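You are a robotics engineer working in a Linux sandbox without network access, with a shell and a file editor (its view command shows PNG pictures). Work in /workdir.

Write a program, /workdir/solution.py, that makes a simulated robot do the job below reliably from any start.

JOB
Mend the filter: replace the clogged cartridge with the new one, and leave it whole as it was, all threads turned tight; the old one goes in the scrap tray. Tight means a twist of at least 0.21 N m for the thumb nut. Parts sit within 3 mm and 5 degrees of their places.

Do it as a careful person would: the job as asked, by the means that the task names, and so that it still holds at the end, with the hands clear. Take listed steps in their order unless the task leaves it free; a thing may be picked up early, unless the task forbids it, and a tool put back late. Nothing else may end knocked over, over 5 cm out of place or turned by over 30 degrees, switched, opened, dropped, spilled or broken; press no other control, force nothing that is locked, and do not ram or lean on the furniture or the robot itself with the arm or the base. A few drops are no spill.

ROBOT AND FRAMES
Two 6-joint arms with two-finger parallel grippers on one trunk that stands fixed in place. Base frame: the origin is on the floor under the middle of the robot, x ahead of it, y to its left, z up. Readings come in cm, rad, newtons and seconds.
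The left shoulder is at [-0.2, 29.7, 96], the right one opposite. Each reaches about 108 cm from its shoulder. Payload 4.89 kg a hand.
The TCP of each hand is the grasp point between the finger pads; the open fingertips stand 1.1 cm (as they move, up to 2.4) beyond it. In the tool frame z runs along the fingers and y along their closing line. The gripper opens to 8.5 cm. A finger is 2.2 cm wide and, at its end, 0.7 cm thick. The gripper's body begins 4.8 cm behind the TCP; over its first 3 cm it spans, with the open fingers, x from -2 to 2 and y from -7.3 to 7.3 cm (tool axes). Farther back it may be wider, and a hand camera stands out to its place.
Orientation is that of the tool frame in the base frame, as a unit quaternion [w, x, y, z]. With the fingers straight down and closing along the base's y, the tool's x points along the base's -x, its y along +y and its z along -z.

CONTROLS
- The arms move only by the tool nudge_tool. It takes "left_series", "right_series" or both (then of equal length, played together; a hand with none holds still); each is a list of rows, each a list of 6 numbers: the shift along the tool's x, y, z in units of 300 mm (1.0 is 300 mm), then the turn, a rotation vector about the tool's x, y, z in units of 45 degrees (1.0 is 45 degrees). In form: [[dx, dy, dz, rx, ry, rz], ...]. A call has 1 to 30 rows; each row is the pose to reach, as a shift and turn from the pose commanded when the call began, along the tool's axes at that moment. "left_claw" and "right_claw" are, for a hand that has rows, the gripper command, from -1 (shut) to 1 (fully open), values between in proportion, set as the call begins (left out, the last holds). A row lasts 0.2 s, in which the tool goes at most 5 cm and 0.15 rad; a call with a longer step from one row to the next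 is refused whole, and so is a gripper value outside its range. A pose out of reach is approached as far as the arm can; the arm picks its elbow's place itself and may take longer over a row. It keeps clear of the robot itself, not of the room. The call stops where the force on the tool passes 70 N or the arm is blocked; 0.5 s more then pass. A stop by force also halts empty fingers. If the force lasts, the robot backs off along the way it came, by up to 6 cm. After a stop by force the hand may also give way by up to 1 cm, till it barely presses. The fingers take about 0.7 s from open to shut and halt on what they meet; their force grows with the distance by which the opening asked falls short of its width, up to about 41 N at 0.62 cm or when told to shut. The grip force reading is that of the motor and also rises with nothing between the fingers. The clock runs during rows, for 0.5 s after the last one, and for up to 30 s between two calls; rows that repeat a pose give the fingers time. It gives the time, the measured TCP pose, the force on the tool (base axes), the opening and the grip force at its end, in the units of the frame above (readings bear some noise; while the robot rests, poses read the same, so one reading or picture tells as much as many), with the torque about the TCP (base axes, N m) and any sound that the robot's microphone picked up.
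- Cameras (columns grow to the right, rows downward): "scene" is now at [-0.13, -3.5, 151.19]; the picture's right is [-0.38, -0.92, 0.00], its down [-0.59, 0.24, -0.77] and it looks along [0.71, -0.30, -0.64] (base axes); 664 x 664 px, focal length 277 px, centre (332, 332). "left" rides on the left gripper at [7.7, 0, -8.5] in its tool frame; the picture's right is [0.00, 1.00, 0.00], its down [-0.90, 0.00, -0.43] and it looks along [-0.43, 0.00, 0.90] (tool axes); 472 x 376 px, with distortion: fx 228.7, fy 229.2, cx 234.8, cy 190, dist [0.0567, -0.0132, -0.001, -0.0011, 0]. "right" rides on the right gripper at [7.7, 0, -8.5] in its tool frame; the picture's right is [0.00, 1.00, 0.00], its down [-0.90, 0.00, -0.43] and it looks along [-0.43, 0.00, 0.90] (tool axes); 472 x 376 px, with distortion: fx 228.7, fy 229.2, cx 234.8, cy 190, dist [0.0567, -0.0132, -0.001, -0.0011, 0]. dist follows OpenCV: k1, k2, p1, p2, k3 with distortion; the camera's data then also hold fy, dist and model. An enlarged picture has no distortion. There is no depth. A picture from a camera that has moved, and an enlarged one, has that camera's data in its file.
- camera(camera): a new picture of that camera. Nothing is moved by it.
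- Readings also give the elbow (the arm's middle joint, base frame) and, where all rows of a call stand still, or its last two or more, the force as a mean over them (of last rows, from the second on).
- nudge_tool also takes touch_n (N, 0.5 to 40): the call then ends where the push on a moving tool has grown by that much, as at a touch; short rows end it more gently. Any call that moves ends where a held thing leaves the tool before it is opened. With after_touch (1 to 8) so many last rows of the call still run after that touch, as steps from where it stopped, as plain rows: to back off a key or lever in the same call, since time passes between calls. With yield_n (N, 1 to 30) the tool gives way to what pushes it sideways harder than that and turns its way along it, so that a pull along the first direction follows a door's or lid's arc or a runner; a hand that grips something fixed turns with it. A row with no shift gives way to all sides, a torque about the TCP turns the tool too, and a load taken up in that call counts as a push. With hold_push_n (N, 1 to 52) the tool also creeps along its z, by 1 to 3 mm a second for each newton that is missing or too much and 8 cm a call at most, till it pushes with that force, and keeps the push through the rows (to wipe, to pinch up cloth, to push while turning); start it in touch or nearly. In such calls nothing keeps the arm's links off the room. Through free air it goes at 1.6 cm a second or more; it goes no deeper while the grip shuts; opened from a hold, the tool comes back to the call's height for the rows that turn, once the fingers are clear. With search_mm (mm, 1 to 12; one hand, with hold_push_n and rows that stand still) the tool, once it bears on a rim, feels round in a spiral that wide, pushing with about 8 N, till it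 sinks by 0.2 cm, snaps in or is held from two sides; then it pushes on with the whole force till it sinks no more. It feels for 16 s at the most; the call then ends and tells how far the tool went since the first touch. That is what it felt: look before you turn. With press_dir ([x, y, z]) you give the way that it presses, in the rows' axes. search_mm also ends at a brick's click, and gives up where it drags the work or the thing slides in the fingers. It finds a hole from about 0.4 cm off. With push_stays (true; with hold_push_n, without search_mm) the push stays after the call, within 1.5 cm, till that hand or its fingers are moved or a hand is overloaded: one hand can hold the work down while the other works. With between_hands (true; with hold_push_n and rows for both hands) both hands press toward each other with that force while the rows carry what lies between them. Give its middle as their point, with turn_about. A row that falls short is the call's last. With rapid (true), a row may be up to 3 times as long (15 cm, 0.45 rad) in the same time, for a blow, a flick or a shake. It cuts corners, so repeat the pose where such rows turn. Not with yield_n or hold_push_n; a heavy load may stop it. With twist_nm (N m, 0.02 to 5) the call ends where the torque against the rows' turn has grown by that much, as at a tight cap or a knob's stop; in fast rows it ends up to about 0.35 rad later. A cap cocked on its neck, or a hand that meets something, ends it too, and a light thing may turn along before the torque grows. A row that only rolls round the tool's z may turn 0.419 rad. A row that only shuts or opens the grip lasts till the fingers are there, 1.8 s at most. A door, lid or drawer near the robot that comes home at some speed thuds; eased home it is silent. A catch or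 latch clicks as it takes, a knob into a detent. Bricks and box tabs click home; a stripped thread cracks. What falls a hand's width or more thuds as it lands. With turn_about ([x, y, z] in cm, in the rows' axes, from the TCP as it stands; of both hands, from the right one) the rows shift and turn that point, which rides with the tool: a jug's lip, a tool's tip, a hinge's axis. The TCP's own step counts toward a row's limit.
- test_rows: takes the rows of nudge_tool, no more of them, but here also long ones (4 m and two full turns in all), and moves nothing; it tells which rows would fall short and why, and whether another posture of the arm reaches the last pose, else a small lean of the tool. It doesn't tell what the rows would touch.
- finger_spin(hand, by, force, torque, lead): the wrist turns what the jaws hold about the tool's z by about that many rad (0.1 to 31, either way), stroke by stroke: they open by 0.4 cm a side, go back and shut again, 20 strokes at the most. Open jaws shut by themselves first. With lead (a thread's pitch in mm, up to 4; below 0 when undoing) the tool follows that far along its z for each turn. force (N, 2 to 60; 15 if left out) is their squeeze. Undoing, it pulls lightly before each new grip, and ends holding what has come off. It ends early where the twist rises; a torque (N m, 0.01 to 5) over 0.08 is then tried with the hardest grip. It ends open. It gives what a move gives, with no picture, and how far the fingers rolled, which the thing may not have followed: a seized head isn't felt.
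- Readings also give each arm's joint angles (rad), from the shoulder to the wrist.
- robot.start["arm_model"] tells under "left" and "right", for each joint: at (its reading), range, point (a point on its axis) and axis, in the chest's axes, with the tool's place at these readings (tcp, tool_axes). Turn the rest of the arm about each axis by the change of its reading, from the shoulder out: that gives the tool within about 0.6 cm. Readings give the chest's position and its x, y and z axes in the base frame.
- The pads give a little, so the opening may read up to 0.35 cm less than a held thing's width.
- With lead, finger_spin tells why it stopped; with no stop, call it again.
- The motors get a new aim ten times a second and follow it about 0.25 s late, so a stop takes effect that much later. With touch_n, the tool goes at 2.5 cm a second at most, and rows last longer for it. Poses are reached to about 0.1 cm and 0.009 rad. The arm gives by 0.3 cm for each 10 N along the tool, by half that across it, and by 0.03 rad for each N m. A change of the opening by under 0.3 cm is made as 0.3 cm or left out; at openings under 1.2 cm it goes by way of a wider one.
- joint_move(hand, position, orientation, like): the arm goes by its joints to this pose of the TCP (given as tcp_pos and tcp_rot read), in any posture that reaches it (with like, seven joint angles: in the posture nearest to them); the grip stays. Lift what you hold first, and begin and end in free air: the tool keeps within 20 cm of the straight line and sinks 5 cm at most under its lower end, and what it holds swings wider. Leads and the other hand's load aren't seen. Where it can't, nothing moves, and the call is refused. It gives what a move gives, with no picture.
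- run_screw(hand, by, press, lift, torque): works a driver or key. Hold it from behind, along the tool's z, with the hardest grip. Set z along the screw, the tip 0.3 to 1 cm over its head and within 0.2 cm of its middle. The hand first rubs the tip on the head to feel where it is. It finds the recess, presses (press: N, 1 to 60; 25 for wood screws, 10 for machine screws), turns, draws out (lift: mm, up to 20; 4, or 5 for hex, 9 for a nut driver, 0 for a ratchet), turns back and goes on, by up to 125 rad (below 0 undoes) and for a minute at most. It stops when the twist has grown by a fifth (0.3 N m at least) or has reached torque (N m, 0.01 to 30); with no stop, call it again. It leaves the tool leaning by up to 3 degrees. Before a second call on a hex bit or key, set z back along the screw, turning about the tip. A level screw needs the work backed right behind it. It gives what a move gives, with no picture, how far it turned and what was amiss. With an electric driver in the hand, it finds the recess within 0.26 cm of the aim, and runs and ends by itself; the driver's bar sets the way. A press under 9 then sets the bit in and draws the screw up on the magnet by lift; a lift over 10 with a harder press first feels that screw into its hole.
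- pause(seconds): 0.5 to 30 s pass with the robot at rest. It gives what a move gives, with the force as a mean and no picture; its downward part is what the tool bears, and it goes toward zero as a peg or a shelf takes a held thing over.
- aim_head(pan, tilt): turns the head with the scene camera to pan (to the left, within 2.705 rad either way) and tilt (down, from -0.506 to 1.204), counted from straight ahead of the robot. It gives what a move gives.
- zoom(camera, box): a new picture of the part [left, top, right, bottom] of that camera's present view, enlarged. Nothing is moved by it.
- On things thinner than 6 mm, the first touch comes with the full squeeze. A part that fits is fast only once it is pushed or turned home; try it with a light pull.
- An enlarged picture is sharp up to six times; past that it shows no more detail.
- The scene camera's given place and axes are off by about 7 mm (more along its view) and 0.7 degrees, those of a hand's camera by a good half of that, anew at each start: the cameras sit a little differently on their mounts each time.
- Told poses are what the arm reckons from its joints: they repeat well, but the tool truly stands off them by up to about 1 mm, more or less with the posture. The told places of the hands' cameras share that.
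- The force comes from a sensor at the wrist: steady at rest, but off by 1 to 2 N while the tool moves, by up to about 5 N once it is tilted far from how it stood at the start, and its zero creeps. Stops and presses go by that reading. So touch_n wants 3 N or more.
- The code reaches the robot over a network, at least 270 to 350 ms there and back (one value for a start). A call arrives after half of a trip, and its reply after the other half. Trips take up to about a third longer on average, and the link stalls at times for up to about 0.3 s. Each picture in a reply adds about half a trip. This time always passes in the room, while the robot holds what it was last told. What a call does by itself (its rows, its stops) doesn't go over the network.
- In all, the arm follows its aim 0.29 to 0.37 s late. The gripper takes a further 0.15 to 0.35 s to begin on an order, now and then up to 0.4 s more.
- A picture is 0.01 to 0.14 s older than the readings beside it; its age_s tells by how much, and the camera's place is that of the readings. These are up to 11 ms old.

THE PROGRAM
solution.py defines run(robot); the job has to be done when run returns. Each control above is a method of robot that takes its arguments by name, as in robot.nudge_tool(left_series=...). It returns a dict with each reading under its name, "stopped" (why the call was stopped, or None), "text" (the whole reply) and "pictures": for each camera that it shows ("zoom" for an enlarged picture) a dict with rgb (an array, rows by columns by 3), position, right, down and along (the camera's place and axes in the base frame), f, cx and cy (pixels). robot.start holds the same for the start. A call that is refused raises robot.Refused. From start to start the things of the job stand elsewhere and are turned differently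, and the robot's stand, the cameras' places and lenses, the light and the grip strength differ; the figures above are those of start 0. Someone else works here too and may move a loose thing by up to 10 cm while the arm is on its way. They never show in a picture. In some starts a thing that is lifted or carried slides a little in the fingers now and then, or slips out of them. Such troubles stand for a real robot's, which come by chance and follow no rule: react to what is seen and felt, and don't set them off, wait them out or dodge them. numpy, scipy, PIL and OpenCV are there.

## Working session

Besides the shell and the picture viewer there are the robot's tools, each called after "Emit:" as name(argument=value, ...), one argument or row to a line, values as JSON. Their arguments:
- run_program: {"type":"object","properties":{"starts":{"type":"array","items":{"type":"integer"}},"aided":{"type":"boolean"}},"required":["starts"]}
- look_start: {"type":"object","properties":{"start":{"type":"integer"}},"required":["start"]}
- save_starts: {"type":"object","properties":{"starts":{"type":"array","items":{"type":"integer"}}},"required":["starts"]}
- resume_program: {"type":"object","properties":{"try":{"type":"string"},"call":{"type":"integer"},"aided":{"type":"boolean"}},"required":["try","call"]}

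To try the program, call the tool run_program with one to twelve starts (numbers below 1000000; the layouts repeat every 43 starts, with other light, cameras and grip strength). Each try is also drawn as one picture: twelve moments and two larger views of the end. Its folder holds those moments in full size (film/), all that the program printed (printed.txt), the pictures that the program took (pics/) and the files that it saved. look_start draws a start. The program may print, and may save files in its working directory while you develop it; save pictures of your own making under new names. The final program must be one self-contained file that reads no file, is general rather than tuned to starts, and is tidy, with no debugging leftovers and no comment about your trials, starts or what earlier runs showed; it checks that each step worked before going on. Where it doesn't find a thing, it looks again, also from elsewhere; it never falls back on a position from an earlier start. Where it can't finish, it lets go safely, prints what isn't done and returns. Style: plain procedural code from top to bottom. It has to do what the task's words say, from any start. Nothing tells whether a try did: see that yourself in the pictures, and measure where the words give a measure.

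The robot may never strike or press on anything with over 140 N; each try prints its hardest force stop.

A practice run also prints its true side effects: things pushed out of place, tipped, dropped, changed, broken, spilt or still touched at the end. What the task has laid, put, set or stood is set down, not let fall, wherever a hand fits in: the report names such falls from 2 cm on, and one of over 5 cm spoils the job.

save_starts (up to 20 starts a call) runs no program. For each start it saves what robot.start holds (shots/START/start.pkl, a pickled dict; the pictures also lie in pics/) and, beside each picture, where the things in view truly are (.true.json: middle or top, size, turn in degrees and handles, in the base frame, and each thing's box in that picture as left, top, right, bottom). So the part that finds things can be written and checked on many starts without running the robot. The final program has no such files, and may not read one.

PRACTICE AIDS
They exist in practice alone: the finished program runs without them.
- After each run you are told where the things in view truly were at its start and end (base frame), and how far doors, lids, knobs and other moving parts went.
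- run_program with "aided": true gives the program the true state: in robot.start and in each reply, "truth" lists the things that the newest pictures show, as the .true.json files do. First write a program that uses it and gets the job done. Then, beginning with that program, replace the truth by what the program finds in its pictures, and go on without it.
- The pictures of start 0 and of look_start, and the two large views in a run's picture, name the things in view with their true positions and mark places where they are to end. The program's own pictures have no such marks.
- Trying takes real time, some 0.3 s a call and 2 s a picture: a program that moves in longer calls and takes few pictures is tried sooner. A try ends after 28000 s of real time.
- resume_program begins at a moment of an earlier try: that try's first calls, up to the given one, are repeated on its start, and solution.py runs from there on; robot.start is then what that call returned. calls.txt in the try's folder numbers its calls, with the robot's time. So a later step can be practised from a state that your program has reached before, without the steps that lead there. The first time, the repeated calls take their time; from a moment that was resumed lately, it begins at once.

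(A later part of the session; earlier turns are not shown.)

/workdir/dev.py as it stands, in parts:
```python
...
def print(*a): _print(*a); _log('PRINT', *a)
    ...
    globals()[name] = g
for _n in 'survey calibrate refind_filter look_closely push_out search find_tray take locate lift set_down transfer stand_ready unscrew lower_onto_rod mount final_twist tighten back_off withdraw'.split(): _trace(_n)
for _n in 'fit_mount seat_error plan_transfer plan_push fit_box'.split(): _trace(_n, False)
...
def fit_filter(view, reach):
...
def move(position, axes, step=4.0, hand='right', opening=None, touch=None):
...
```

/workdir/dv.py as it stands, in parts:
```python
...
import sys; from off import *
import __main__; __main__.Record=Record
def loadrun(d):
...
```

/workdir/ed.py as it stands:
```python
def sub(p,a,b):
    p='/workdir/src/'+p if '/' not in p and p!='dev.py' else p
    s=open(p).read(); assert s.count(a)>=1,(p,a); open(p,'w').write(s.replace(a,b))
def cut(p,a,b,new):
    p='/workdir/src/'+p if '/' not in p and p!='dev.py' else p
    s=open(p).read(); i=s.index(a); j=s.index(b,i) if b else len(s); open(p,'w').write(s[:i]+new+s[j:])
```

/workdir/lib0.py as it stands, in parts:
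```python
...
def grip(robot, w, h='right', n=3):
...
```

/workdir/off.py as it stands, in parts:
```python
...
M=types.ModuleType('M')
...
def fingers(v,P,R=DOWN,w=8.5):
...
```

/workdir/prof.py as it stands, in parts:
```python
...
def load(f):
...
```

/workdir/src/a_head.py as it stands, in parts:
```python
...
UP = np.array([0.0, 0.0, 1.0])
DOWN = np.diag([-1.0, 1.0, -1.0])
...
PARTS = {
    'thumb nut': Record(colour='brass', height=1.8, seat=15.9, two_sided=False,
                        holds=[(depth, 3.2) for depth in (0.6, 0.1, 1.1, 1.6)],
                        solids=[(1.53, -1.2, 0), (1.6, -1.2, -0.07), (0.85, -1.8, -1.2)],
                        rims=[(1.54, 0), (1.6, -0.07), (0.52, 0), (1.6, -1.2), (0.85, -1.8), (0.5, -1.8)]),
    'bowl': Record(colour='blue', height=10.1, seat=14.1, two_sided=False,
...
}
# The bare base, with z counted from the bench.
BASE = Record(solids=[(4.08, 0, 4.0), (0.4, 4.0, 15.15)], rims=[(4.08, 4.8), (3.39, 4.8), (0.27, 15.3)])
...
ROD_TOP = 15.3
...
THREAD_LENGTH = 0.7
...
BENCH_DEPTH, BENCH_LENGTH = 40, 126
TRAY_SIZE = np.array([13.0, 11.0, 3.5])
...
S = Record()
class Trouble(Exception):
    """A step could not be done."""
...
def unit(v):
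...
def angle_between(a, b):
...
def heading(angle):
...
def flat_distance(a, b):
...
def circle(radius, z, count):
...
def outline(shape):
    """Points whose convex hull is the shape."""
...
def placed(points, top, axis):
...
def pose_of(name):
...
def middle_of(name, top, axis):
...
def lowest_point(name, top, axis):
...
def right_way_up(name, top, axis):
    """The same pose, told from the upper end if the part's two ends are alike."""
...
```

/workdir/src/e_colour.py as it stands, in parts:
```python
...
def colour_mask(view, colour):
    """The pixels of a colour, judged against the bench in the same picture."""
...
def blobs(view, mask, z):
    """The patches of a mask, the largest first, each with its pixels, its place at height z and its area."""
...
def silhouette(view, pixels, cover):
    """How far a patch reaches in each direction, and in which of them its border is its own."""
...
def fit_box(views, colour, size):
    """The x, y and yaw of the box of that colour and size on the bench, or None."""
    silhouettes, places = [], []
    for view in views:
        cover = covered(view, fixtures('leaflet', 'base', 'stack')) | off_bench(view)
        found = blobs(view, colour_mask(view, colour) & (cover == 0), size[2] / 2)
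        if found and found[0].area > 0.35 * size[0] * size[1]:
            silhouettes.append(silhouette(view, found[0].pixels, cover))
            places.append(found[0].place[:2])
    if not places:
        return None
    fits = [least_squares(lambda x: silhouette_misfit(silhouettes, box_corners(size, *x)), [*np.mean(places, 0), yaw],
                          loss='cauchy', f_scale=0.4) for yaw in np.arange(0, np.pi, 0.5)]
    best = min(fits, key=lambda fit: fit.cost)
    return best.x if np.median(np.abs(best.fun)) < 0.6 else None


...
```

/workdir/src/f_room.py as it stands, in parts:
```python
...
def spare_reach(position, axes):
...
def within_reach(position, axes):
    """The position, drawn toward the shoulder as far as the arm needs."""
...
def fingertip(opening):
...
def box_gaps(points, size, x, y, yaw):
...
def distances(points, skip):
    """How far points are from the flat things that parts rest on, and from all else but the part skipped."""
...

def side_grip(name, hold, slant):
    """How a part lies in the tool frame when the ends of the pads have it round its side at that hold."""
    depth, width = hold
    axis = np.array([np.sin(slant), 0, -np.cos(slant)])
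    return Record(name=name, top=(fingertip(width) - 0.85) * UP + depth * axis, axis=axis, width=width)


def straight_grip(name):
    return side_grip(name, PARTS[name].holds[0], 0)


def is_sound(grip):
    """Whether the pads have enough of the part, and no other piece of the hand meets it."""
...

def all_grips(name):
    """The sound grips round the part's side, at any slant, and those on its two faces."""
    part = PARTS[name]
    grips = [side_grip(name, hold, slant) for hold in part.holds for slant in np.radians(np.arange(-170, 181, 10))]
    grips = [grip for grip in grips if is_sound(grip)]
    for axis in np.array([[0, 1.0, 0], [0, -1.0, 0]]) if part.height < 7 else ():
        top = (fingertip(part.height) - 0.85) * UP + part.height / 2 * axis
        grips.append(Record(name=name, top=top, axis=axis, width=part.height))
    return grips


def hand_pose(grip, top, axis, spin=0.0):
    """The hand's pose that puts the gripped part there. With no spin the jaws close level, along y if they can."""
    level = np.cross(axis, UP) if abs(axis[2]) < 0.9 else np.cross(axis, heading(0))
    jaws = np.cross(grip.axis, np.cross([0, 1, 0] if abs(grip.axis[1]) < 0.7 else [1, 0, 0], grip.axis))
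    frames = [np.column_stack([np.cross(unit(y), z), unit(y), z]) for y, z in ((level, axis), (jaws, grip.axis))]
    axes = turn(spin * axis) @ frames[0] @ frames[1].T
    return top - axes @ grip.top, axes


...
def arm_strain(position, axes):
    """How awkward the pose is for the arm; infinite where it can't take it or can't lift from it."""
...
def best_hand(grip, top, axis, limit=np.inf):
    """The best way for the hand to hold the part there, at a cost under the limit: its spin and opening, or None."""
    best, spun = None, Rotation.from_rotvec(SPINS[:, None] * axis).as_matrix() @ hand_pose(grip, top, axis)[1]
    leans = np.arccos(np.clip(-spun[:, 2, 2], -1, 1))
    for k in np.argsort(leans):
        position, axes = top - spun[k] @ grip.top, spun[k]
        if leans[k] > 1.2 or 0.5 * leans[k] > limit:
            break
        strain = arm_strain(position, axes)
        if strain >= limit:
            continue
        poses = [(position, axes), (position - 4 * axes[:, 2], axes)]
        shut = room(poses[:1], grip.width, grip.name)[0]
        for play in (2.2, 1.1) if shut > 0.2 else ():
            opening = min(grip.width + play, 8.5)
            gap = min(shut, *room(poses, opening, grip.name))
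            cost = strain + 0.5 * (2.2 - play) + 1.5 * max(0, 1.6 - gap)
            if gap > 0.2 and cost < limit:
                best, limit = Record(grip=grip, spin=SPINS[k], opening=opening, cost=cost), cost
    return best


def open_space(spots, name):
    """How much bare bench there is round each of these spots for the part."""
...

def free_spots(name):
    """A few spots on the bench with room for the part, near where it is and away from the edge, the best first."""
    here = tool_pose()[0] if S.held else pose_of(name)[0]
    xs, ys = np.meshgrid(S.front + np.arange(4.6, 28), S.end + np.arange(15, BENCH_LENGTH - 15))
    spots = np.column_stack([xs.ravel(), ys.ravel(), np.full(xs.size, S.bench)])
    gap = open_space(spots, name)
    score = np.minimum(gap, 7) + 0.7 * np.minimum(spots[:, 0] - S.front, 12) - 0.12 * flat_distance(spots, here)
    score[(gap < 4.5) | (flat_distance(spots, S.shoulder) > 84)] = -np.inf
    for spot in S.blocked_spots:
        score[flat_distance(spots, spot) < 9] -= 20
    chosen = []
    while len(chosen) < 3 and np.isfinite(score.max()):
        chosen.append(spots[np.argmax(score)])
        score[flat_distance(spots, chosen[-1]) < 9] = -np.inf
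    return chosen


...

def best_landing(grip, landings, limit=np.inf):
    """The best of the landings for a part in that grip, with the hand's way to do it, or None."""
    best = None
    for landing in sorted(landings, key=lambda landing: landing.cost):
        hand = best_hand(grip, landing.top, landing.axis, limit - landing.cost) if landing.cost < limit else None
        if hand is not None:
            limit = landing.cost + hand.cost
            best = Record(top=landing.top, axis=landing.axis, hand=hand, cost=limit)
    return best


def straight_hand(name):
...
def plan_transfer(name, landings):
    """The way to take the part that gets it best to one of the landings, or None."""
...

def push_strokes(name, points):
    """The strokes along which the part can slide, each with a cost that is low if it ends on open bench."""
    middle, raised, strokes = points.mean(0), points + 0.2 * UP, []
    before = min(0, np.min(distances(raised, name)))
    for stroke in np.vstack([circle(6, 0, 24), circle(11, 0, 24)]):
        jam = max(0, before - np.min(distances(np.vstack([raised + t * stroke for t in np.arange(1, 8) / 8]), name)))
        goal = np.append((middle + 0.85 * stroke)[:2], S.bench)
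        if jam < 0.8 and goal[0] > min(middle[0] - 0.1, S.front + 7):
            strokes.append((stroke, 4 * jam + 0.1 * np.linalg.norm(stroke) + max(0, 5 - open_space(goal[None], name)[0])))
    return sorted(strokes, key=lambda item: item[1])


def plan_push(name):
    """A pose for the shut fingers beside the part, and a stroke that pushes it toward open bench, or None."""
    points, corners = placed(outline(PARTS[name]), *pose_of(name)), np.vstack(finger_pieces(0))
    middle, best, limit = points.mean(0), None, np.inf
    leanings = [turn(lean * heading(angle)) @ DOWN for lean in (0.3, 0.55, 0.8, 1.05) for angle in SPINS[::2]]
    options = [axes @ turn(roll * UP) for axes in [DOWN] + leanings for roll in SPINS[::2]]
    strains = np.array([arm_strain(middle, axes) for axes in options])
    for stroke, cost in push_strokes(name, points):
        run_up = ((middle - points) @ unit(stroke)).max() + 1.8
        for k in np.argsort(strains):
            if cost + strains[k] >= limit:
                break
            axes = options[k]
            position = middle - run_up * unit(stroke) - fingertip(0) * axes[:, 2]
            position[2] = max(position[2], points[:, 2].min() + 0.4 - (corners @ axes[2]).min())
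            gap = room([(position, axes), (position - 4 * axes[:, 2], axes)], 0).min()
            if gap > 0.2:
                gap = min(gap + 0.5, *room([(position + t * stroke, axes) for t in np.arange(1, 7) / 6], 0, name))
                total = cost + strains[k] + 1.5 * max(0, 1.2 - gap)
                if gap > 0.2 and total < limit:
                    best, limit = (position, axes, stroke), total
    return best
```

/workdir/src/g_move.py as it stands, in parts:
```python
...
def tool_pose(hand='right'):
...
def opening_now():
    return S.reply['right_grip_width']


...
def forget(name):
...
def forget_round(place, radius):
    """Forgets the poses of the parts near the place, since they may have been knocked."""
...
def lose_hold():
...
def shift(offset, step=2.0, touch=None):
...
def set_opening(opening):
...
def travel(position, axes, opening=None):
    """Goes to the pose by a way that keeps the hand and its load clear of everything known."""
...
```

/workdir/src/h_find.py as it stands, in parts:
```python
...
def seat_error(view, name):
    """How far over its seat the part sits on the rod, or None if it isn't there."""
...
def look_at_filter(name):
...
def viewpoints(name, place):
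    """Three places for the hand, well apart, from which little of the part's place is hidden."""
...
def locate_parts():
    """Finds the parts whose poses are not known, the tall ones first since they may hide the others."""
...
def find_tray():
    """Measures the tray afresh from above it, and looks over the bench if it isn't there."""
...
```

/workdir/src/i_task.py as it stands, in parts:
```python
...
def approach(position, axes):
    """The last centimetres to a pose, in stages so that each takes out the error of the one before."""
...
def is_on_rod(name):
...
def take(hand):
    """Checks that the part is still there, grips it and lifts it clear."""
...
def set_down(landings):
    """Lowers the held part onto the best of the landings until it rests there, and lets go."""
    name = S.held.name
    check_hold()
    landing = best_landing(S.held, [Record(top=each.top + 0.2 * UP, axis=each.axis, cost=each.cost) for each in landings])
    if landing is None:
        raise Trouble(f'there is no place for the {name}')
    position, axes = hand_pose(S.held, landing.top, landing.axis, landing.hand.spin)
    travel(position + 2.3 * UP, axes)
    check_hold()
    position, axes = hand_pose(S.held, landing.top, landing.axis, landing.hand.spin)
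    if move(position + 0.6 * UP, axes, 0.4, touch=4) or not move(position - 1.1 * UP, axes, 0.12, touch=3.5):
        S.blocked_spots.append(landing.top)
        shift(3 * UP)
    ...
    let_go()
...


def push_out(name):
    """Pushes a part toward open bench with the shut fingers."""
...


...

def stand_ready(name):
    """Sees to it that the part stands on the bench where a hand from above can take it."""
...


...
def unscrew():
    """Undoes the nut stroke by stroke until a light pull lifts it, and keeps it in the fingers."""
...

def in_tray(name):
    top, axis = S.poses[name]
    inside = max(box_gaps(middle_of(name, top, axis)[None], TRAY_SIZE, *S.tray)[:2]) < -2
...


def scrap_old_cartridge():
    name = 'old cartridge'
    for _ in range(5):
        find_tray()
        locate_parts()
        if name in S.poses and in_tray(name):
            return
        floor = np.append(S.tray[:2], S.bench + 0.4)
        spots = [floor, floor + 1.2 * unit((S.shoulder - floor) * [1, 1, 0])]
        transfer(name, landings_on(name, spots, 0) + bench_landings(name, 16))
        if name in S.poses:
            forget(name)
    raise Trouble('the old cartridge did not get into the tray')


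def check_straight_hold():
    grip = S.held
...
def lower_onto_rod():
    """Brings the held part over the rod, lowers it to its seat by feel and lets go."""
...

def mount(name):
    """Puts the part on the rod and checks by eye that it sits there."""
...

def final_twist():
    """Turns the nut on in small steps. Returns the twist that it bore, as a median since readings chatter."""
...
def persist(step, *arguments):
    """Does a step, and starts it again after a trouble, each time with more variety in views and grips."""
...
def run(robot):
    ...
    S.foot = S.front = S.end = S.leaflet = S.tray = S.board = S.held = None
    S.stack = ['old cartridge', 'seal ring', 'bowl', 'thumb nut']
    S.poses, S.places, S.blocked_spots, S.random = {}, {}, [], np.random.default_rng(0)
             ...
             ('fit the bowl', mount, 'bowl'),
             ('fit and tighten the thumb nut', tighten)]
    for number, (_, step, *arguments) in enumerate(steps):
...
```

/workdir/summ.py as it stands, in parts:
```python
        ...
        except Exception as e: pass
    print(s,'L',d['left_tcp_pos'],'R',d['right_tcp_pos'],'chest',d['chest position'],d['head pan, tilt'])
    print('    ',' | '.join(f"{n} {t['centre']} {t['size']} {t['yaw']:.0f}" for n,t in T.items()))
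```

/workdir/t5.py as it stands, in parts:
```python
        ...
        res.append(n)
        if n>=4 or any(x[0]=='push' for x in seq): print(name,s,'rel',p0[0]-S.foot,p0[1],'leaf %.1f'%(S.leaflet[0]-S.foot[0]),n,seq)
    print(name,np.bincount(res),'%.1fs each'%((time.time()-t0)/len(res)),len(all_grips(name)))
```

View /workdir/v/a.png

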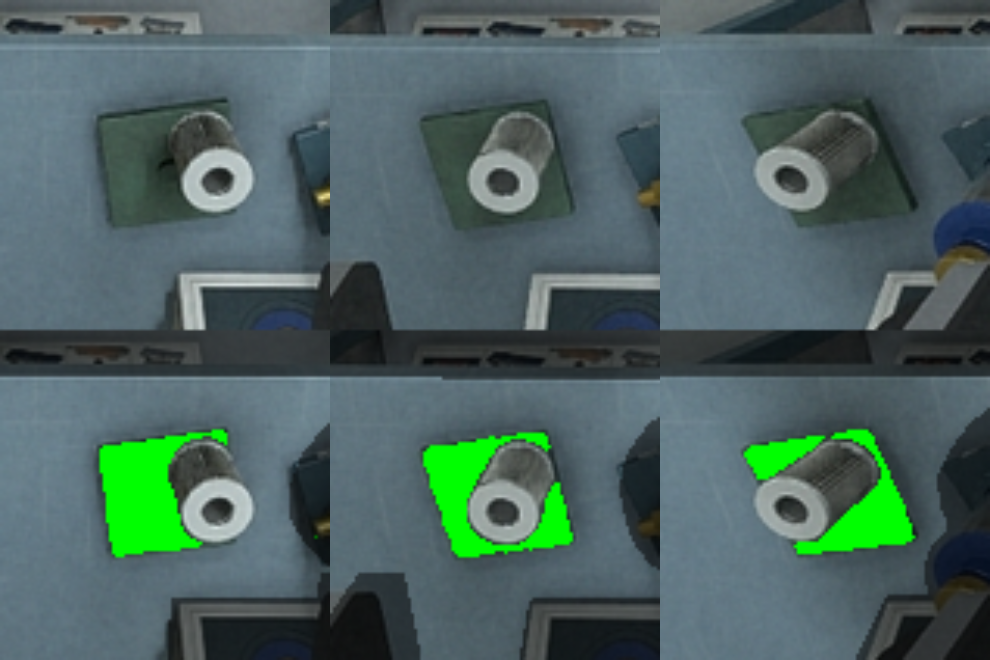

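```bash
cd /workdir && rm -rf src_v3 && cp -r src src_v3 && python - <<'E'
from ed import *
sub('e_colour.py','''        found = blobs(view, colour_mask(view, colour) & (cover == 0), size[2] / 2)
        if found and found[0].area > 0.35 * size[0] * size[1]:
            silhouettes.append(silhouette(view, found[0].pixels, cover))
            places.append(found[0].place[:2])
''','''        found = blobs(view, colour_mask(view, colour) & (cover == 0), size[2] / 2)
        pieces = [blob for blob in found if blob.area > 3 and flat_distance(blob.place, found[0].place) < 9]
        if colour == 'green':
            cover |= colour_mask(view, 'white')
        else:
            pieces = pieces[:1]
        if sum(blob.area for blob in pieces) > 0.35 * size[0] * size[1]:
            silhouettes.append(silhouette(view, np.vstack([blob.pixels for blob in pieces]), cover))
            places.append(found[0].place[:2])
''')
cut('f_room.py','def side_grip','def straight_grip','''def side_grip(name, hold, slant, offset=0.0):
    """How a part lies in the tool frame when the ends of the pads have it round its side at that hold."""
    depth, width = hold
    axis = np.array([np.sin(slant), 0, -np.cos(slant)])
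    top = np.array([offset, 0, fingertip(width) - 0.85]) + depth * axis
    return Record(name=name, top=top, axis=axis, width=width, cost=abs(offset))


''')
cut('f_room.py','def all_grips','def hand_pose','''def all_grips(name):
    """The sound grips round the part's side, at any slant and also off centre, and those on its two faces."""
    part = PARTS[name]
    grips = [side_grip(name, hold, np.radians(slant), offset) for hold in part.holds for slant in range(-170, 181, 10)
             for offset in ((0, -0.6, 0.6) if abs(abs(slant) - 90) > 65 else (0,))]
    grips = [grip for grip in grips if is_sound(grip)]
    for axis in np.array([[0, 1.0, 0], [0, -1.0, 0]]) if part.height < 7 else ():
        top = (fingertip(part.height) - 0.85) * UP + part.height / 2 * axis
        grips.append(Record(name=name, top=top, axis=axis, width=part.height, cost=0))
    return grips


''')
sub('f_room.py','''        strain = arm_strain(position, axes)
''','''        strain = grip.cost + arm_strain(position, axes)
''')
cut('f_room.py','def free_spots','def best_landing','''def free_spots(name, keep_off=None):
    """A few spots on the bench with room for the part, near where it is and away from the edge, the best first."""
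    part, here = PARTS[name], tool_pose()[0] if S.held else pose_of(name)[0]
    xs, ys = np.meshgrid(S.front + np.arange(4.6, 28), S.end + np.arange(15, BENCH_LENGTH - 15))
    spots = np.column_stack([xs.ravel(), ys.ravel(), np.full(xs.size, S.bench)])
    farthest = within_reach(np.array([S.shoulder[0] + 110, S.shoulder[1], S.bench + part.height + 6]), DOWN)
    gap, spare = open_space(spots, name), flat_distance(farthest, S.shoulder) - flat_distance(spots, S.shoulder)
    score = np.minimum(gap, 7) + 0.7 * np.minimum(spots[:, 0] - S.front, 12) + 0.8 * np.minimum(spare, 4)
    score -= 0.12 * flat_distance(spots, here)
    score[(gap < max(radius for radius, _, _ in part.solids) + 1.3) | (spare < 0)] = -np.inf
    for spot in S.blocked_spots:
        score[flat_distance(spots, spot) < 9] -= 20
    if keep_off is not None:
        score[flat_distance(spots, keep_off) < 16] = -np.inf
    chosen = []
    while len(chosen) < 4 and np.isfinite(score.max()):
        chosen.append(spots[np.argmax(score)])
        score[flat_distance(spots, chosen[-1]) < 9] = -np.inf
    return chosen


def landings_on(name, spots, cost=0):
    """The poses in which the part can rest on these spots. The farther from upright, the more they cost."""
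    part, landings = PARTS[name], []
    for rank, spot in enumerate(spots):
        toward = np.arctan2(*(S.shoulder - spot)[1::-1])
        axes = [(UP, 0)] + [(heading(toward + off), 10 + abs(off)) for off in np.radians(np.arange(-135, 181, 45))]
        axes += [(-axis, extra) for axis, extra in axes if extra < 12] if part.two_sided else [(-UP, 20)]
        axes += [(tool_pose()[1] @ S.held.axis, 26)] if S.held else []
        for axis, extra in axes:
            top = spot + axis * part.height / 2
            top = top + (spot[2] - lowest_point(name, top, axis)) * UP
            if np.min(distances(placed(outline(part), top + 0.5 * UP, axis), name)) > 0.3:
                landings.append(Record(top=top, axis=axis, cost=cost + extra + 0.4 * rank))
    return landings


def bench_landings(name, keep_off=None):
    return landings_on(name, free_spots(name, keep_off))


''')
cut('f_room.py','def push_strokes','def plan_push','''def push_strokes(name, points):
    """The strokes along which the part can slide to where a hand from above can take it, each with its cost."""
    (top, axis), middle, raised, strokes = pose_of(name), points.mean(0), points + 0.2 * UP, []
    grips = [grip for grip in all_grips(name) if abs(angle_between(grip.axis, -UP) - angle_between(axis, UP)) < 0.1]
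    before = min(0, np.min(distances(raised, name)))
    for stroke in np.vstack([circle(length, 0, 24) for length in (4, 8, 13)]):
        jam = before - np.min(distances(np.vstack([raised + t * stroke for t in np.arange(1, 8) / 8]), name))
        goal = np.append((middle + 0.85 * stroke)[:2], S.bench)
        if jam > 0.8 or goal[0] < min(middle[0] - 0.1, S.front + 7):
            continue
        if any(best_hand(grip, top + 0.85 * stroke, axis) for grip in grips):
            cramped = max(0, 5 - open_space(goal[None], name)[0])
            strokes.append((stroke, 4 * max(0, jam) + 0.1 * np.linalg.norm(stroke) + cramped))
    return sorted(strokes, key=lambda item: item[1])


''')
cut('i_task.py','def push_out','def stand_ready','''def push_out(position, axes, stroke):
    """Pushes a part along the bench with the shut fingers."""
    set_opening(0)
    travel(within_reach(position - 4 * axes[:, 2], axes), axes)
    forget_round(position, 15)
    approach(position, axes)
    shift(stroke, 0.3, touch=8)
    move(tool_pose()[0] - 0.5 * unit(stroke) - 4 * axes[:, 2], axes, 0.5, touch=15)


def in_tray(name):
    top, axis = pose_of(name)
    inside = max(box_gaps(middle_of(name, top, axis)[None], TRAY_SIZE, *S.tray)[:2]) < -2
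    return inside and lowest_point(name, top, axis) < S.bench + 0.8


def make_room(name):
    """Moves a neighbour away, or else pushes the part out, or else takes the top part off the filter."""
    place = middle_of(name, *pose_of(name))
    for other in sorted(S.poses, key=lambda other: flat_distance(S.poses[other][0], place)):
        if other != name and flat_distance(S.poses[other][0], place) < 14:
            landings = bench_landings(other, place)
            hand = plan_transfer(other, landings)
            if hand is not None:
                take(hand)
                return set_down(landings)
    if name in S.poses:
        push = plan_push(name)
        if push is not None:
            return push_out(*push)
        if S.stack and flat_distance(place, S.foot) < 16:
            upper = S.stack[-1]
            return unscrew() if upper == 'thumb nut' else transfer(upper, bench_landings(upper, place))
        forget(name)
    raise Trouble(f'the hand cannot get at the {name}')


def transfer(name, landings):
    """Moves the part to the best of the landings, or first makes room for the hand."""
    if S.held is None:
        hand = plan_transfer(name, landings)
        if hand is None:
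            return make_room(name)
        take(hand)
    set_down(landings if S.held.name == name else bench_landings(S.held.name))


''')
cut('i_task.py','''def in_tray(name):
    top, axis = S.poses[name]''','def check_straight_hold','''def scrap_old_cartridge():
    name = 'old cartridge'
    for _ in range(6):
        locate_parts()
        if name in S.poses and S.tray is not None and in_tray(name):
            return
        find_tray()
        floor = np.append(S.tray[:2], S.bench + 0.4)
        spots = [floor, floor + 1.2 * unit((S.shoulder - floor) * [1, 1, 0])]
        transfer(name, landings_on(name, spots) + landings_on(name, free_spots(name), 16))
        if name in S.poses:
            forget(name)
    raise Trouble('the old cartridge did not get into the tray')


''')
cut('i_task.py','def mount','def final_twist','''def check_seat(name):
    view = look_at_filter(name)
    fit_filter(view, 0.8)
    error = seat_error(view, name)
    if error is None or error > 0.25 + THREAD_LENGTH * (name == 'thumb nut'):
        S.stack.remove(name)
        raise Trouble(f'the {name} is not seated')


def mount(name):
    """Puts the part on the rod, after any that belong under it, and checks by eye that each sits there."""
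    for _ in range(8):
        locate_parts()
        if name in S.stack:
            return
        due = ASSEMBLY[len(S.stack)]
        stand_ready(due)
        if due == ASSEMBLY[len(S.stack)]:
            take(straight_hand(due))
            lower_onto_rod()
            check_seat(due)
    raise Trouble(f'the {name} did not get onto the rod')


''')
sub('a_head.py','''# The bare base''','''ASSEMBLY = ['new cartridge', 'seal ring', 'bowl', 'thumb nut']
# The bare base''')
sub('i_task.py',"""             ('fit and tighten the thumb nut', tighten)]""","""             ('fit and tighten the thumb nut', tighten),
             ('see that the old cartridge is still in the tray', scrap_old_cartridge)]""")
sub('i_task.py',"""    S.stack = ['old cartridge', 'seal ring', 'bowl', 'thumb nut']""","""    S.stack = ['old cartridge'] + ASSEMBLY[1:]""")
sub('dev.py','push_out search','push_out make_room search')
E
grep -n "bench_landings\|landings_on" src/*.py
```

```text
src/f_room.py:227:def landings_on(name, spots, cost=0):
src/f_room.py:243:def bench_landings(name, keep_off=None):
src/f_room.py:244:    return landings_on(name, free_spots(name, keep_off))
src/i_task.py:111:            landings = bench_landings(other, place)
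src/i_task.py:122:            return unscrew() if upper == 'thumb nut' else transfer(upper, bench_landings(upper, place))
src/i_task.py:134:    set_down(landings if S.held.name == name else bench_landings(S.held.name))
src/i_task.py:143:        transfer(name, bench_landings(name))
src/i_task.py:196:        transfer(name, landings_on(name, spots) + landings_on(name, free_spots(name), 16))
src/i_task.py:345:        set_down(bench_landings(S.held.name))
```

```bash
cd /workdir && cat > /tmp/g.py <<'E'
import sys; sys.path.insert(0,'/workdir'); sys.argv=['x','0']
from dv import *
n=0
for d in sorted(glob.glob('runs/02[3-8]_start*')):
    if not glob.glob(d+'/views.pkl'): continue
    V=loadrun(d); n+=1
    for name in ('scrap tray','cartridge board','filter base','coolant filter leaflet'):
        c=np.array([e['truth'][name]['centre'] for e in V if name in e['truth']])
        if len(c) and np.ptp(c,axis=0).max()>0.5: print(d,name,c[0],c[-1])
print(n)
E
python /tmp/g.py; grep -h "PRINT Trouble" runs/02[3-8]_start*/log.txt | sed -E 's/^ *[0-9.]+ +//' | sort | uniq -c | sort -rn | head -30
```

```text
40
     21 PRINT Trouble: the hand cannot get at the thumb nut; trying again.
     13 PRINT Trouble: the bowl did not meet the bench where it should; trying again.
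     11 PRINT Trouble: the new cartridge is no longer where it was; trying again.
     10 PRINT Trouble: the seal ring is no longer where it was; trying again.
     10 PRINT Trouble: the bowl slipped out of the fingers; trying again.
     10 PRINT Trouble: the bowl is no longer where it was; trying again.
      9 PRINT Trouble: the hand cannot get at the seal ring; trying again.
      8 PRINT Trouble: there is no place for the thumb nut; trying again.
      8 PRINT Trouble: the thumb nut slipped out of the fingers; trying again.
      8 PRINT Trouble: the hand cannot get at the new cartridge; trying again.
      6 PRINT Trouble: the seal ring slipped out of the fingers; trying again.
      5 PRINT Trouble: the new cartridge slipped out of the fingers; trying again.
      1 PRINT Trouble: there is no place for the bowl; trying again.
      1 PRINT Trouble: the pictures of the filter disagree; trying again.
      1 PRINT Trouble: the old cartridge slipped out of the fingers; trying again.
      1 PRINT Trouble: the arm was stopped (stopped in row 3 (right hand): the arm was blocked; the commanded pose is now the measured one); trying again.
```

```bash
cd /workdir && python - <<'E'
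from ed import *
sub('i_task.py','''    travel(position + 2.3 * UP, axes)
''','''    raised = lowest_point(name, landing.top, landing.axis) > S.bench + 0.4
    travel(position + (4.2 if raised else 2.3) * UP, axes)
''')
E
cat > t10.py <<'E'
# offline: whole job with an ideal robot and eyes, and parts dropped at random.  t10.py first count drops
import sys,time,os; os.environ['OMP_NUM_THREADS']='1'
from dv import *
import off; M=off.M
def layouts():
    if os.path.exists('layouts.pkl') and 'fresh' not in sys.argv: return pickle.load(open('layouts.pkl','rb'))
    out={}
    for d in sorted(glob.glob('runs/0[2-9][0-9]_start*')):
        if int(d[5:8])<23 or not glob.glob(d+'/views.pkl'): continue
        V=loadrun(d); st=dict(V[-1]['state']); s=int(d.split('start')[1])%43
        c=[e for e in V if e['fits'] and e['fits'][0][0].get('height')==6.6]
        if not c: continue
        f=max(c[0]['fits'],key=lambda f:f[3]); st['cart']=right_way_up('new cartridge',f[1],f[2])
        if 'end' not in st: st['front']=st['leaflet'][0]-22.6; st['end']=st['leaflet'][1]-63
        t=[e['truth']['cartridge board'] for e in V if 'cartridge board' in e['truth']]
        if t: st['board']=np.array([*t[0]['centre'][:2],np.radians(t[0]['yaw'])])
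        out[s]=st
    pickle.dump(out,open('layouts.pkl','wb')); return out
L=layouts(); T={}; LOG=[]; G=Record()
_s=lambda a:np.array2string(np.asarray(a)[:3],precision=1)
def solid(name,top,axis): return placed(np.vstack([outline(PARTS[name])]+[circle(r,l+(h-l)*k,24) for r,l,h in PARTS[name].solids for k in (.25,.5,.75)]),top,axis)
def rest(name,near):
    part=PARTS[name]; keep=S.poses; S.poses={k:v for k,v in T.items() if k!=name and k not in S.stack}
    while 1:
        axis=heading(rng.uniform(0,7)) if rng.random()<(.3 if part.height<3 else .8) else UP*rng.choice([1,-1])
        c=np.append(near[:2]+rng.normal(0,7,2),S.bench); top=c+axis*part.height/2; top=top+(S.bench-lowest_point(name,top,axis))*UP
        pts=solid(name,top,axis)+.02*UP; dz=0
        if distances(pts,name)[0].min()<0:
            for dz in (1.1,1.2):
                if distances(pts+dz*UP,name)[0].min()>=0 and distances((c+(dz+.02)*UP)[None],name)[0][0]<.1: break
            else: continue
        pts=pts+dz*UP; top=top+dz*UP
        if distances(pts,name)[1].min()<-.02 or c[0]<S.front+1.5 or c[1]<S.end+2 or max(box_gaps(c[None],TRAY_SIZE,*S.tray)[:2])<0: continue
        if dz==0 and rng.random()<.6:
            d=heading(rng.uniform(-2,2))*.1
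            for k in range(150):
                f,o=distances(pts+d,name); leaf=((pts+d-[*S.leaflet[:2],0])@heading(S.leaflet[2])).max()>-.6
                if f.min()<0 or o.min()<(-.35 if leaf else -.05) or top[0]<S.front+4: break
                pts=pts+d; top=top+d
        S.poses=keep; return right_way_up(name,top,axis)
def put(p,R):
    x,y,z,w=Rotation.from_matrix(R).as_quat(); S.reply['right_tcp_pos']=p; S.reply['right_tcp_rot']=[w,x,y,z]
def move(p,R,step=4,hand='right',opening=None,touch=None):
    p0=tool_pose()[0]; put(p,R)
    if opening is not None: S.reply['right_grip_width']=opening
    if S.held is not None and not touch and G.drops and rng.random()<np.linalg.norm(p-p0)/110:
        G.drops-=1; n=S.held.name; put(p0+rng.random()*(p-p0),R); T[n]=rest(n,tool_pose()[0])
        LOG.append('DROP %s rel %s ax %s'%(n,_s(middle_of(n,*T[n])-S.foot),_s(T[n][1]))); S.reply['right_grip_width']=0; M.lose_hold()
def set_opening(w): S.reply['right_grip_width']=w
def take(hand):
    name=hand.grip.name; top,axis=pose_of(name); on=is_on_rod(name); p,R=hand_pose(hand.grip,top,axis,hand.spin)
    LOG.append('take %s %s%s'%(name[:3],round(np.degrees(np.arctan2(hand.grip.axis[0],-hand.grip.axis[2]))) if abs(hand.grip.axis[1])<.5 else 'E','o'*(hand.grip.cost>0)))
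    back=max(4.0,(S.bench+ROD_TOP+3.5-p[2])/-R[2,2] if on else 0)
    M.travel(within_reach(p-back*R[:,2],R),R,hand.opening)
    S.held=Record(**vars(hand.grip)); set_opening(hand.grip.width); T.pop(name,0)
    S.stack.remove(name) if name in S.stack else M.forget(name)
    q=p+(S.bench+ROD_TOP+1.5-lowest_point(name,top,axis) if on else 2.5)*UP; put(q,R); G.takes+=1
    if spare_reach(q,R)<0: LOG.append('REACH %.1f'%spare_reach(q,R))
def set_down(landings):
    name=S.held.name; l=best_landing(S.held,[Record(top=e.top+.2*UP,axis=e.axis,cost=e.cost) for e in landings])
    if l is None: raise Trouble('no place for '+name)
    p,R=hand_pose(S.held,l.top,l.axis,l.hand.spin); M.travel(p+(4.2 if lowest_point(name,l.top,l.axis)>S.bench+.4 else 2.3)*UP,R)
    S.held=None; T[name]=S.poses[name]=right_way_up(name,l.top-.2*UP,l.axis); put(p-4*R[:,2],R); set_opening(l.hand.opening)
    LOG[-1]+=' >%s c%.0f'%(_s((l.top-S.foot)[:2]),l.cost); G.edge=min(G.edge,l.top[0]-S.front)
def unscrew():
    put(S.foot+19.8*UP,DOWN); S.held=straight_grip('thumb nut'); S.stack.remove('thumb nut'); set_opening(3.2); LOG.append('unscrew')
def lower():
    name=S.held.name; p,R=hand_pose(S.held,S.foot+[0,np.copysign(9,tool_pose()[0][1]-S.foot[1]),ROD_TOP+PARTS[name].height+1.8],UP)
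    M.travel(within_reach(p,R),R); p,R=hand_pose(S.held,S.foot+(ROD_TOP+PARTS[name].height+1.5)*UP,UP)
    if spare_reach(p,R)<0: LOG.append('REACH %.1f'%spare_reach(p,R))
    S.held=None; S.stack.append(name); put(S.foot+20.5*UP,DOWN); LOG[-1]+=' rod'
def locate(name):
    place=middle_of(name,*T[name]); S.poses[name]=T[name]
    if not (name=='old cartridge' and in_tray(name)) and G.looks:
        del S.poses[name]
        for spot in viewpoints(name,place): M.travel(spot,DOWN,8.5)
    S.poses[name]=T[name]
_pp=M.plan_push
def plan_push(name): G.name=name; return _pp(name)
def push_out(p,R,stroke):
    set_opening(0); M.travel(within_reach(p-4*R[:,2],R),R); n=G.name; M.forget_round(p,15); T[n]=(T[n][0]+.85*stroke,T[n][1]); put(p+stroke-4*R[:,2],R); LOG.append('PUSH %s'%_s(stroke))
for k,f in dict(move=move,set_opening=set_opening,take=take,set_down=set_down,unscrew=unscrew,lower_onto_rod=lower,locate=locate,plan_push=plan_push,push_out=push_out,
    find_tray=lambda:0,check_seat=lambda n:0,print=lambda *a:LOG.append('TROUBLE '+a[0][9:-15])).items(): setattr(M,k,f)
def trial(seed,drops):
    global rng; rng=np.random.default_rng(seed); s=sorted(L)[seed%len(L)]
    for k,x in L[s].items(): setattr(S,k,x)
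    S.held=None; S.poses={}; S.places={}; S.tries=0; S.blocked_spots=[]; S.random=np.random.default_rng(0); S.nut_rise=0; S.stack=['old cartridge']+ASSEMBLY[1:]
    S.reply={'right_grip_width':8.5}; put(S.foot+24*UP,DOWN); T.clear(); T['new cartridge']=S.cart; LOG.clear(); G.drops=drops; G.takes=0; G.edge=99; G.looks=1
    try:
        for st in [(M.stand_ready,'new cartridge'),(M.remove_nut,),(M.stand_ready,'bowl'),(M.stand_ready,'seal ring'),(M.scrap_old_cartridge,)]+[(M.mount,n) for n in ASSEMBLY]+[(M.scrap_old_cartridge,),(M.withdraw,)]: M.persist(*st)
        ok=S.stack==ASSEMBLY
    except Trouble as e: ok=False; LOG.append('FAIL '+str(e))
    return s,ok
if __name__=='__main__':
    a,n,drops=map(int,sys.argv[1:4])
    for seed in range(a,a+n):
        t=time.time(); s,ok=trial(seed,drops); odd=[l for l in LOG if l.startswith(('PUSH','REACH','FAIL')) or l.startswith('TROUBLE') and 'slipped' not in l]
        print(seed,'L%d'%s,'ok' if ok else 'FAILED','takes',G.takes,'drops',drops-G.drops,'edge %.0f'%G.edge,'%.0fs'%(time.time()-t),'leaf %.1f'%(S.leaflet[0]-S.foot[0]),list(dict.fromkeys(odd))[:4] or '',flush=True)
        if 'v' in sys.argv: print('  '+'\n  '.join(LOG))
E
python t10.py 0 1 0 fresh v; (python t10.py 1 18 0 > /tmp/a.txt &  python t10.py 19 18 0 > /tmp/b.txt; wait); cat /tmp/a.txt /tmp/b.txt
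```

```text
0 L1 ok takes 7 drops 0 edge 13 5s leaf 10.9 
  unscrew >[ 0.9 15.7] c0
  take bow 0 >[  0.9 -15.3] c0
  take sea 0 >[  8.9 -41.3] c0
  take old -30 >[ 5.8 32.7] c0
  take new 0 rod
  take sea 0 rod
  take bow 0 rod
  take thu 0 rod
1 L2 ok takes 8 drops 0 edge 13 7s leaf 8.6 
2 L3 ok takes 7 drops 0 edge 13 6s leaf 8.2 
3 L4 ok takes 7 drops 0 edge 11 6s leaf 9.8 
4 L5 ok takes 7 drops 0 edge 13 5s leaf 10.6 
5 L6 FAILED takes 0 drops 0 edge 99 53s leaf 12.5 ['TROUBLE the hand cannot get at the new cartridge', 'FAIL the hand cannot get at the new cartridge']
6 L7 ok takes 8 drops 0 edge 12 5s leaf 12.2 
7 L8 ok takes 8 drops 0 edge 13 5s leaf 10.7 
8 L9 ok takes 8 drops 0 edge 12 6s leaf 10.8 
9 L10 ok takes 7 drops 0 edge 11 6s leaf 11.0 
10 L11 ok takes 8 drops 0 edge 13 3s leaf 11.4 
11 L12 ok takes 7 drops 0 edge 9 4s leaf 11.0 
12 L13 ok takes 7 drops 0 edge 13 2s leaf 10.1 
13 L14 ok takes 8 drops 0 edge 13 5s leaf 11.1 
14 L15 ok takes 8 drops 0 edge 13 3s leaf 10.9 
15 L16 ok takes 8 drops 0 edge 13 5s leaf 11.6 
16 L17 ok takes 7 drops 0 edge 11 2s leaf 10.3 
17 L18 ok takes 7 drops 0 edge 12 6s leaf 11.3 
18 L19 ok takes 8 drops 0 edge 10 4s leaf 9.1 
19 L20 ok takes 7 drops 0 edge 12 2s leaf 9.7 
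20 L21 ok takes 7 drops 0 edge 9 2s leaf 11.4 
21 L22 ok takes 7 drops 0 edge 11 3s leaf 10.2 
22 L23 ok takes 8 drops 0 edge 9 8s leaf 9.8 
23 L24 ok takes 8 drops 0 edge 13 3s leaf 11.4 
24 L25 ok takes 7 drops 0 edge 10 5s leaf 11.4 
25 L26 ok takes 8 drops 0 edge 9 6s leaf 11.6 
26 L27 ok takes 7 drops 0 edge 11 2s leaf 12.8 
27 L28 ok takes 8 drops 0 edge 13 8s leaf 10.0 
28 L29 ok takes 7 drops 0 edge 14 2s leaf 11.5 
29 L30 ok takes 7 drops 0 edge 10 5s leaf 11.6 
30 L31 ok takes 7 drops 0 edge 7 5s leaf 11.2 
31 L32 ok takes 8 drops 0 edge 13 3s leaf 12.1 
32 L33 ok takes 7 drops 0 edge 11 5s leaf 9.2 
33 L34 ok takes 8 drops 0 edge 13 5s leaf 10.8 
34 L35 ok takes 7 drops 0 edge 12 4s leaf 13.5 
35 L36 ok takes 8 drops 0 edge 12 5s leaf 11.9 
36 L37 ok takes 7 drops 0 edge 14 3s leaf 9.0 
```

```bash
cd /workdir && grep -m2 "part views" runs/02[3-8]_start{6,49,92}/log.txt 2>/dev/null| cut -c1-250; python - <<'E'
import sys; sys.argv=['x']
from t10 import *
print({k:L[6][k] for k in ('cart','front','board','foot','leaflet')})
E
(timeout 560 python t10.py 100 40 3 > /tmp/a.txt &  timeout 560 python t10.py 200 40 3 > /tmp/b.txt; wait); cat /tmp/a.txt /tmp/b.txt | wc -l; cat /tmp/a.txt /tmp/b.txt | grep -E "\[|takes (1[6-9]|[2-9][0-9])" | cut -c1-220
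```

```text
{'cart': (array([ 59.3 , -45.53,  69.34]), array([-0.2 ,  0.86,  0.47])), 'front': np.float64(61.64640003129599), 'board': array([ 68.9 , -49.4 ,  -1.64]), 'foot': array([ 71.75, -13.26,  74.07]), 'leaflet': array([ 84.25, -11.55,  -0.02])}
66
106 L31 ok takes 12 drops 3 edge 7 16s leaf 11.2 ['PUSH [ -6.5 -11.3   0. ]']
109 L34 ok takes 27 drops 3 edge 7 26s leaf 10.8 ['PUSH [-5.7 -5.7  0. ]', 'TROUBLE the thumb nut could not be stood up']
113 L42 FAILED takes 5 drops 2 edge 13 47s leaf 11.7 ['PUSH [-3.4 12.6  0. ]', 'TROUBLE the hand cannot get at the old cartridge', 'FAIL the hand cannot get at the old cartridge']
115 L2 FAILED takes 7 drops 3 edge 5 33s leaf 8.6 ['TROUBLE the hand cannot get at the old cartridge', 'FAIL the hand cannot get at the old cartridge']
119 L6 FAILED takes 0 drops 0 edge 99 69s leaf 12.5 ['TROUBLE the hand cannot get at the new cartridge', 'FAIL the hand cannot get at the new cartridge']
123 L10 ok takes 11 drops 3 edge 12 14s leaf 11.0 ['PUSH [-3.4 12.6  0. ]']
126 L13 ok takes 11 drops 3 edge 10 23s leaf 10.1 ['PUSH [-0. -8.  0.]']
135 L22 FAILED takes 3 drops 1 edge 13 19s leaf 10.2 ['TROUBLE the hand cannot get at the old cartridge', 'FAIL the hand cannot get at the old cartridge']
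136 L23 ok takes 16 drops 3 edge 9 16s leaf 9.8 
200 L11 FAILED takes 4 drops 3 edge 13 80s leaf 11.4 ['TROUBLE the hand cannot get at the thumb nut', 'FAIL the hand cannot get at the thumb nut']
214 L25 FAILED takes 5 drops 2 edge 10 26s leaf 11.4 ['TROUBLE the hand cannot get at the new cartridge', 'FAIL the hand cannot get at the new cartridge']
216 L27 FAILED takes 5 drops 3 edge 12 58s leaf 12.8 ['TROUBLE the hand cannot get at the old cartridge', 'FAIL the hand cannot get at the old cartridge']
217 L28 ok takes 11 drops 2 edge 7 26s leaf 10.0 ['PUSH [-4.   6.9  0. ]']
222 L33 FAILED takes 6 drops 2 edge 10 39s leaf 9.2 ['TROUBLE the hand cannot get at the seal ring', 'FAIL the hand cannot get at the seal ring']
223 L34 ok takes 20 drops 3 edge 11 19s leaf 10.8 ['TROUBLE the seal ring could not be stood up']
```

```bash
cd /workdir && sed -i "s/c=\[e for e in V if e\['fits'\] and e\['fits'\]\[0\]\[0\].get('height')==6.6\]/c=[e for e in V if e['fits'] and e['fits'][0][0].get('height')==6.6 and max(f[3] for f in e['fits'])>.55]/" t10.py && python t10.py 5 1 0 fresh && for s in 109 113 115 135 200 214 216 222 223; do python t10.py $s 1 3 v | uniq | grep -v "slipped" | tail -n 30 | awk 'NR==1{print;next}{printf "%s;",$0}END{print ""}' | tr -s ' ' | cut -c1-900 > /tmp/o$s.txt & [ $(jobs -r | wc -l) -ge 2 ] && wait -n; done; wait; cat /tmp/o{109,113,115,135,200,214,216,222,223}.txt
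```

```text
5 L6 ok takes 8 drops 0 edge 12 4s leaf 12.5 
109 L34 ok takes 27 drops 3 edge 7 35s leaf 10.8 ['PUSH [-5.7 -5.7 0. ]', 'TROUBLE the thumb nut could not be stood up']
 take new -130 >[ -0.1 -36.6] c1; unscrew >[-0.1 15.4] c0; take bow 0 >[ 1.9 -13.6] c0; take sea 0 >[3.9 9.4] c0; take old -30 >[ 0.7 31. ] c0; take new 0 rod; take sea 0 rod; take bow 0; DROP bowl rel [ 2.3 -18.3 3.2] ax [-0.9 -0.4 0. ]; take bow 50 >[ -1.1 -14.6] c1; take bow 0 rod; take thu 0; DROP thumb nut rel [ 7.1 23.7 1.6] ax [0.1 1. 0. ]; take old -20 >[-6.1 14.4] c0; PUSH [-5.7 -5.7 0. ]; take thu 90 >[ 1.1 12. ] c10; TROUBLE the thumb nut could not be stood up; take thu 80 >[ 1.1 12. ] c10; take thu 90 >[ 1.1 12. ] c10; take thu 80 >[ 1.1 12. ] c10; take thu 90 >[ 1.1 12. ] c10; take thu 80 >[ 1.1 12. ] c11; take thu 80 >[ 1.1 12. ] c10; TROUBLE the thumb nut could not be stood up; take thu 80; DROP thumb nut rel [-4.1 7.3 0.9] ax [0. 0. 1.]; take thu -20 >[ -1.1 -14.6] c1; take thu 0 rod; take old -20 >[ 0.7 31. ] c0;
113 L42 FAILED takes 5 drops 2 edge 13 49s leaf 11.7 ['PUSH [-3.4 12.6 0. ]', 'TROUBLE the hand cannot get at the old cartridge', 'FAIL the hand cannot get at the old cartridge']
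 take new 140 >[ 5.7 -12.1] c0; unscrew >[ 1.7 15.9] c0; take bow 0 >[ 5.7 -35.1] c0; take sea 0; DROP seal ring rel [10.3 1.1 0.7] ax [0. 0. 1.]; take old 0 >[ 10.7 -20.1] c0; PUSH [-3.4 12.6 0. ]; take old -30; DROP old cartridge rel [21.6 46.2 2.4] ax [0.1 1. 0. ]; TROUBLE the hand cannot get at the old cartridge; FAIL the hand cannot get at the old cartridge;
115 L2 FAILED takes 7 drops 3 edge 5 32s leaf 8.6 ['TROUBLE the hand cannot get at the old cartridge', 'FAIL the hand cannot get at the old cartridge']
 take new -50 >[ -0.4 -35. ] c0; unscrew; DROP thumb nut rel [-4.8 8.3 0.9] ax [-0. -0. -1.]; take thu 140 >[-8.8 9.2] c13; take thu -40 >[-1.4 16. ] c0; take bow 0 >[ -1.4 -13. ] c0; take sea 0 >[ 3.6 11. ] c0; take old -30; DROP old cartridge rel [ 2.5 16.3 3.3] ax [0. 0. 1.]; take old -10; DROP old cartridge rel [10.1 56.5 2.4] ax [1. 0.3 0. ]; TROUBLE the hand cannot get at the old cartridge; FAIL the hand cannot get at the old cartridge;
135 L22 FAILED takes 3 drops 1 edge 13 27s leaf 10.2 ['TROUBLE the hand cannot get at the old cartridge', 'FAIL the hand cannot get at the old cartridge']
 unscrew >[ 0.8 14.8] c0; take bow 0 >[ 2.8 -11.2] c0; take sea 0 >[ 12.8 -31.2] c0; take old 0; DROP old cartridge rel [22.8 44.8 2.4] ax [ 0.3 -1. 0. ]; TROUBLE the hand cannot get at the old cartridge; FAIL the hand cannot get at the old cartridge;
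200 L11 FAILED takes 4 drops 3 edge 13 87s leaf 11.4 ['TROUBLE the hand cannot get at the thumb nut', 'FAIL the hand cannot get at the thumb nut']
 take new -50 >[ 1.4 -19. ] c0; unscrew; DROP thumb nut rel [10.7 -2.9 1.6] ax [1. 0.1 0. ]; take bow 0; DROP bowl rel [-5. 28.8 3.2] ax [ 0.5 -0.9 0. ]; take sea 0 >[ 5.4 13. ] c0; take old 0; DROP old cartridge rel [ 10.1 -36.6 2.4] ax [-0.9 -0.5 0. ]; TROUBLE the hand cannot get at the thumb nut; FAIL the hand cannot get at the thumb nut;
214 L25 FAILED takes 5 drops 2 edge 10 26s leaf 11.4 ['TROUBLE the hand cannot get at the new cartridge', 'FAIL the hand cannot get at the new cartridge']
 unscrew >[ 2.2 13.5] c0; take bow 0 >[-2.8 22.5] c0; take sea 0 >[ 1.2 -32.5] c0; take old -30 >[ 1.2 45.4] c0; take new 0; DROP new cartridge rel [ -2.4 -17.1 3.6] ax [-1. -0.2 0. ]; take new 60; DROP new cartridge rel [ 18.2 -48.4 2.4] ax [0.8 0.6 0. ]; TROUBLE the hand cannot get at the new cartridge; FAIL the hand cannot get at the new cartridge;
216 L27 FAILED takes 5 drops 3 edge 12 59s leaf 12.8 ['TROUBLE the hand cannot get at the old cartridge', 'FAIL the hand cannot get at the old cartridge']
 unscrew >[ 3.5 -14.8] c0; take bow 0 >[ 12.5 -26.8] c0; take sea 0; DROP seal ring rel [ 2.5 -8.8 0.7] ax [0. 0. 1.]; take sea 30; DROP seal ring rel [ 21.8 -37.3 0.7] ax [0. 0. 1.]; take sea -30 >[ 13.5 -38.8] c0; take old 0; DROP old cartridge rel [15.4 26. 3.3] ax [0. 0. 1.]; TROUBLE the hand cannot get at the old cartridge; FAIL the hand cannot get at the old cartridge;
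222 L33 FAILED takes 6 drops 2 edge 10 47s leaf 9.2 ['TROUBLE the hand cannot get at the seal ring', 'FAIL the hand cannot get at the seal ring']
 unscrew >[ 0.6 -15.5] c0; take bow 0; DROP bowl rel [-7.3 15. 3.2] ax [-0.7 -0.7 0. ]; take bow -60 >[-2.4 15.5] c1; take sea 0 >[ 0.6 -43.5] c1; take old -30 >[ 5. 30.3] c0; take new 0 rod; take sea 0; DROP seal ring rel [ 25.4 -36.7 0.7] ax [0. 0. 1.]; TROUBLE the hand cannot get at the seal ring; FAIL the hand cannot get at the seal ring;
223 L34 ok takes 20 drops 3 edge 11 28s leaf 10.8 ['TROUBLE the seal ring could not be stood up']
 take new -130 >[ -0.1 -36.6] c1; unscrew >[-0.1 15.4] c0; take bow 0 >[ 1.9 -13.6] c0; take sea 0; DROP seal ring rel [9. 7. 0.7] ax [0. 0. 1.]; take sea -10; DROP seal ring rel [ 5.2 -3.9 3. ] ax [1. 0.2 0. ]; take sea -90; DROP seal ring rel [ 5.5 -34.6 1.9] ax [0.9 0.5 0. ]; take sea -90 >[ 9.6 -36.7] c11; take sea -90 >[ 7.6 -44.8] c11; take sea -90 >[ 7.6 -44.8] c10; take sea -90 >[ 7.6 -44.8] c11; take sea -100 >[ 7.6 -44.8] c11; take sea -90 >[ 7.6 -44.8] c10; TROUBLE the seal ring could not be stood up; take sea -90 >[ 7.6 -44.8] c10; take sea -100 >[ -1.4 -47.8] c11; take sea -130 >[ -0.1 -47.6] c2; take old -30 >[ 0.7 31. ] c0; take new 0 rod; take sea 0 rod; take bow 0 rod; take thu 0 rod;
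```

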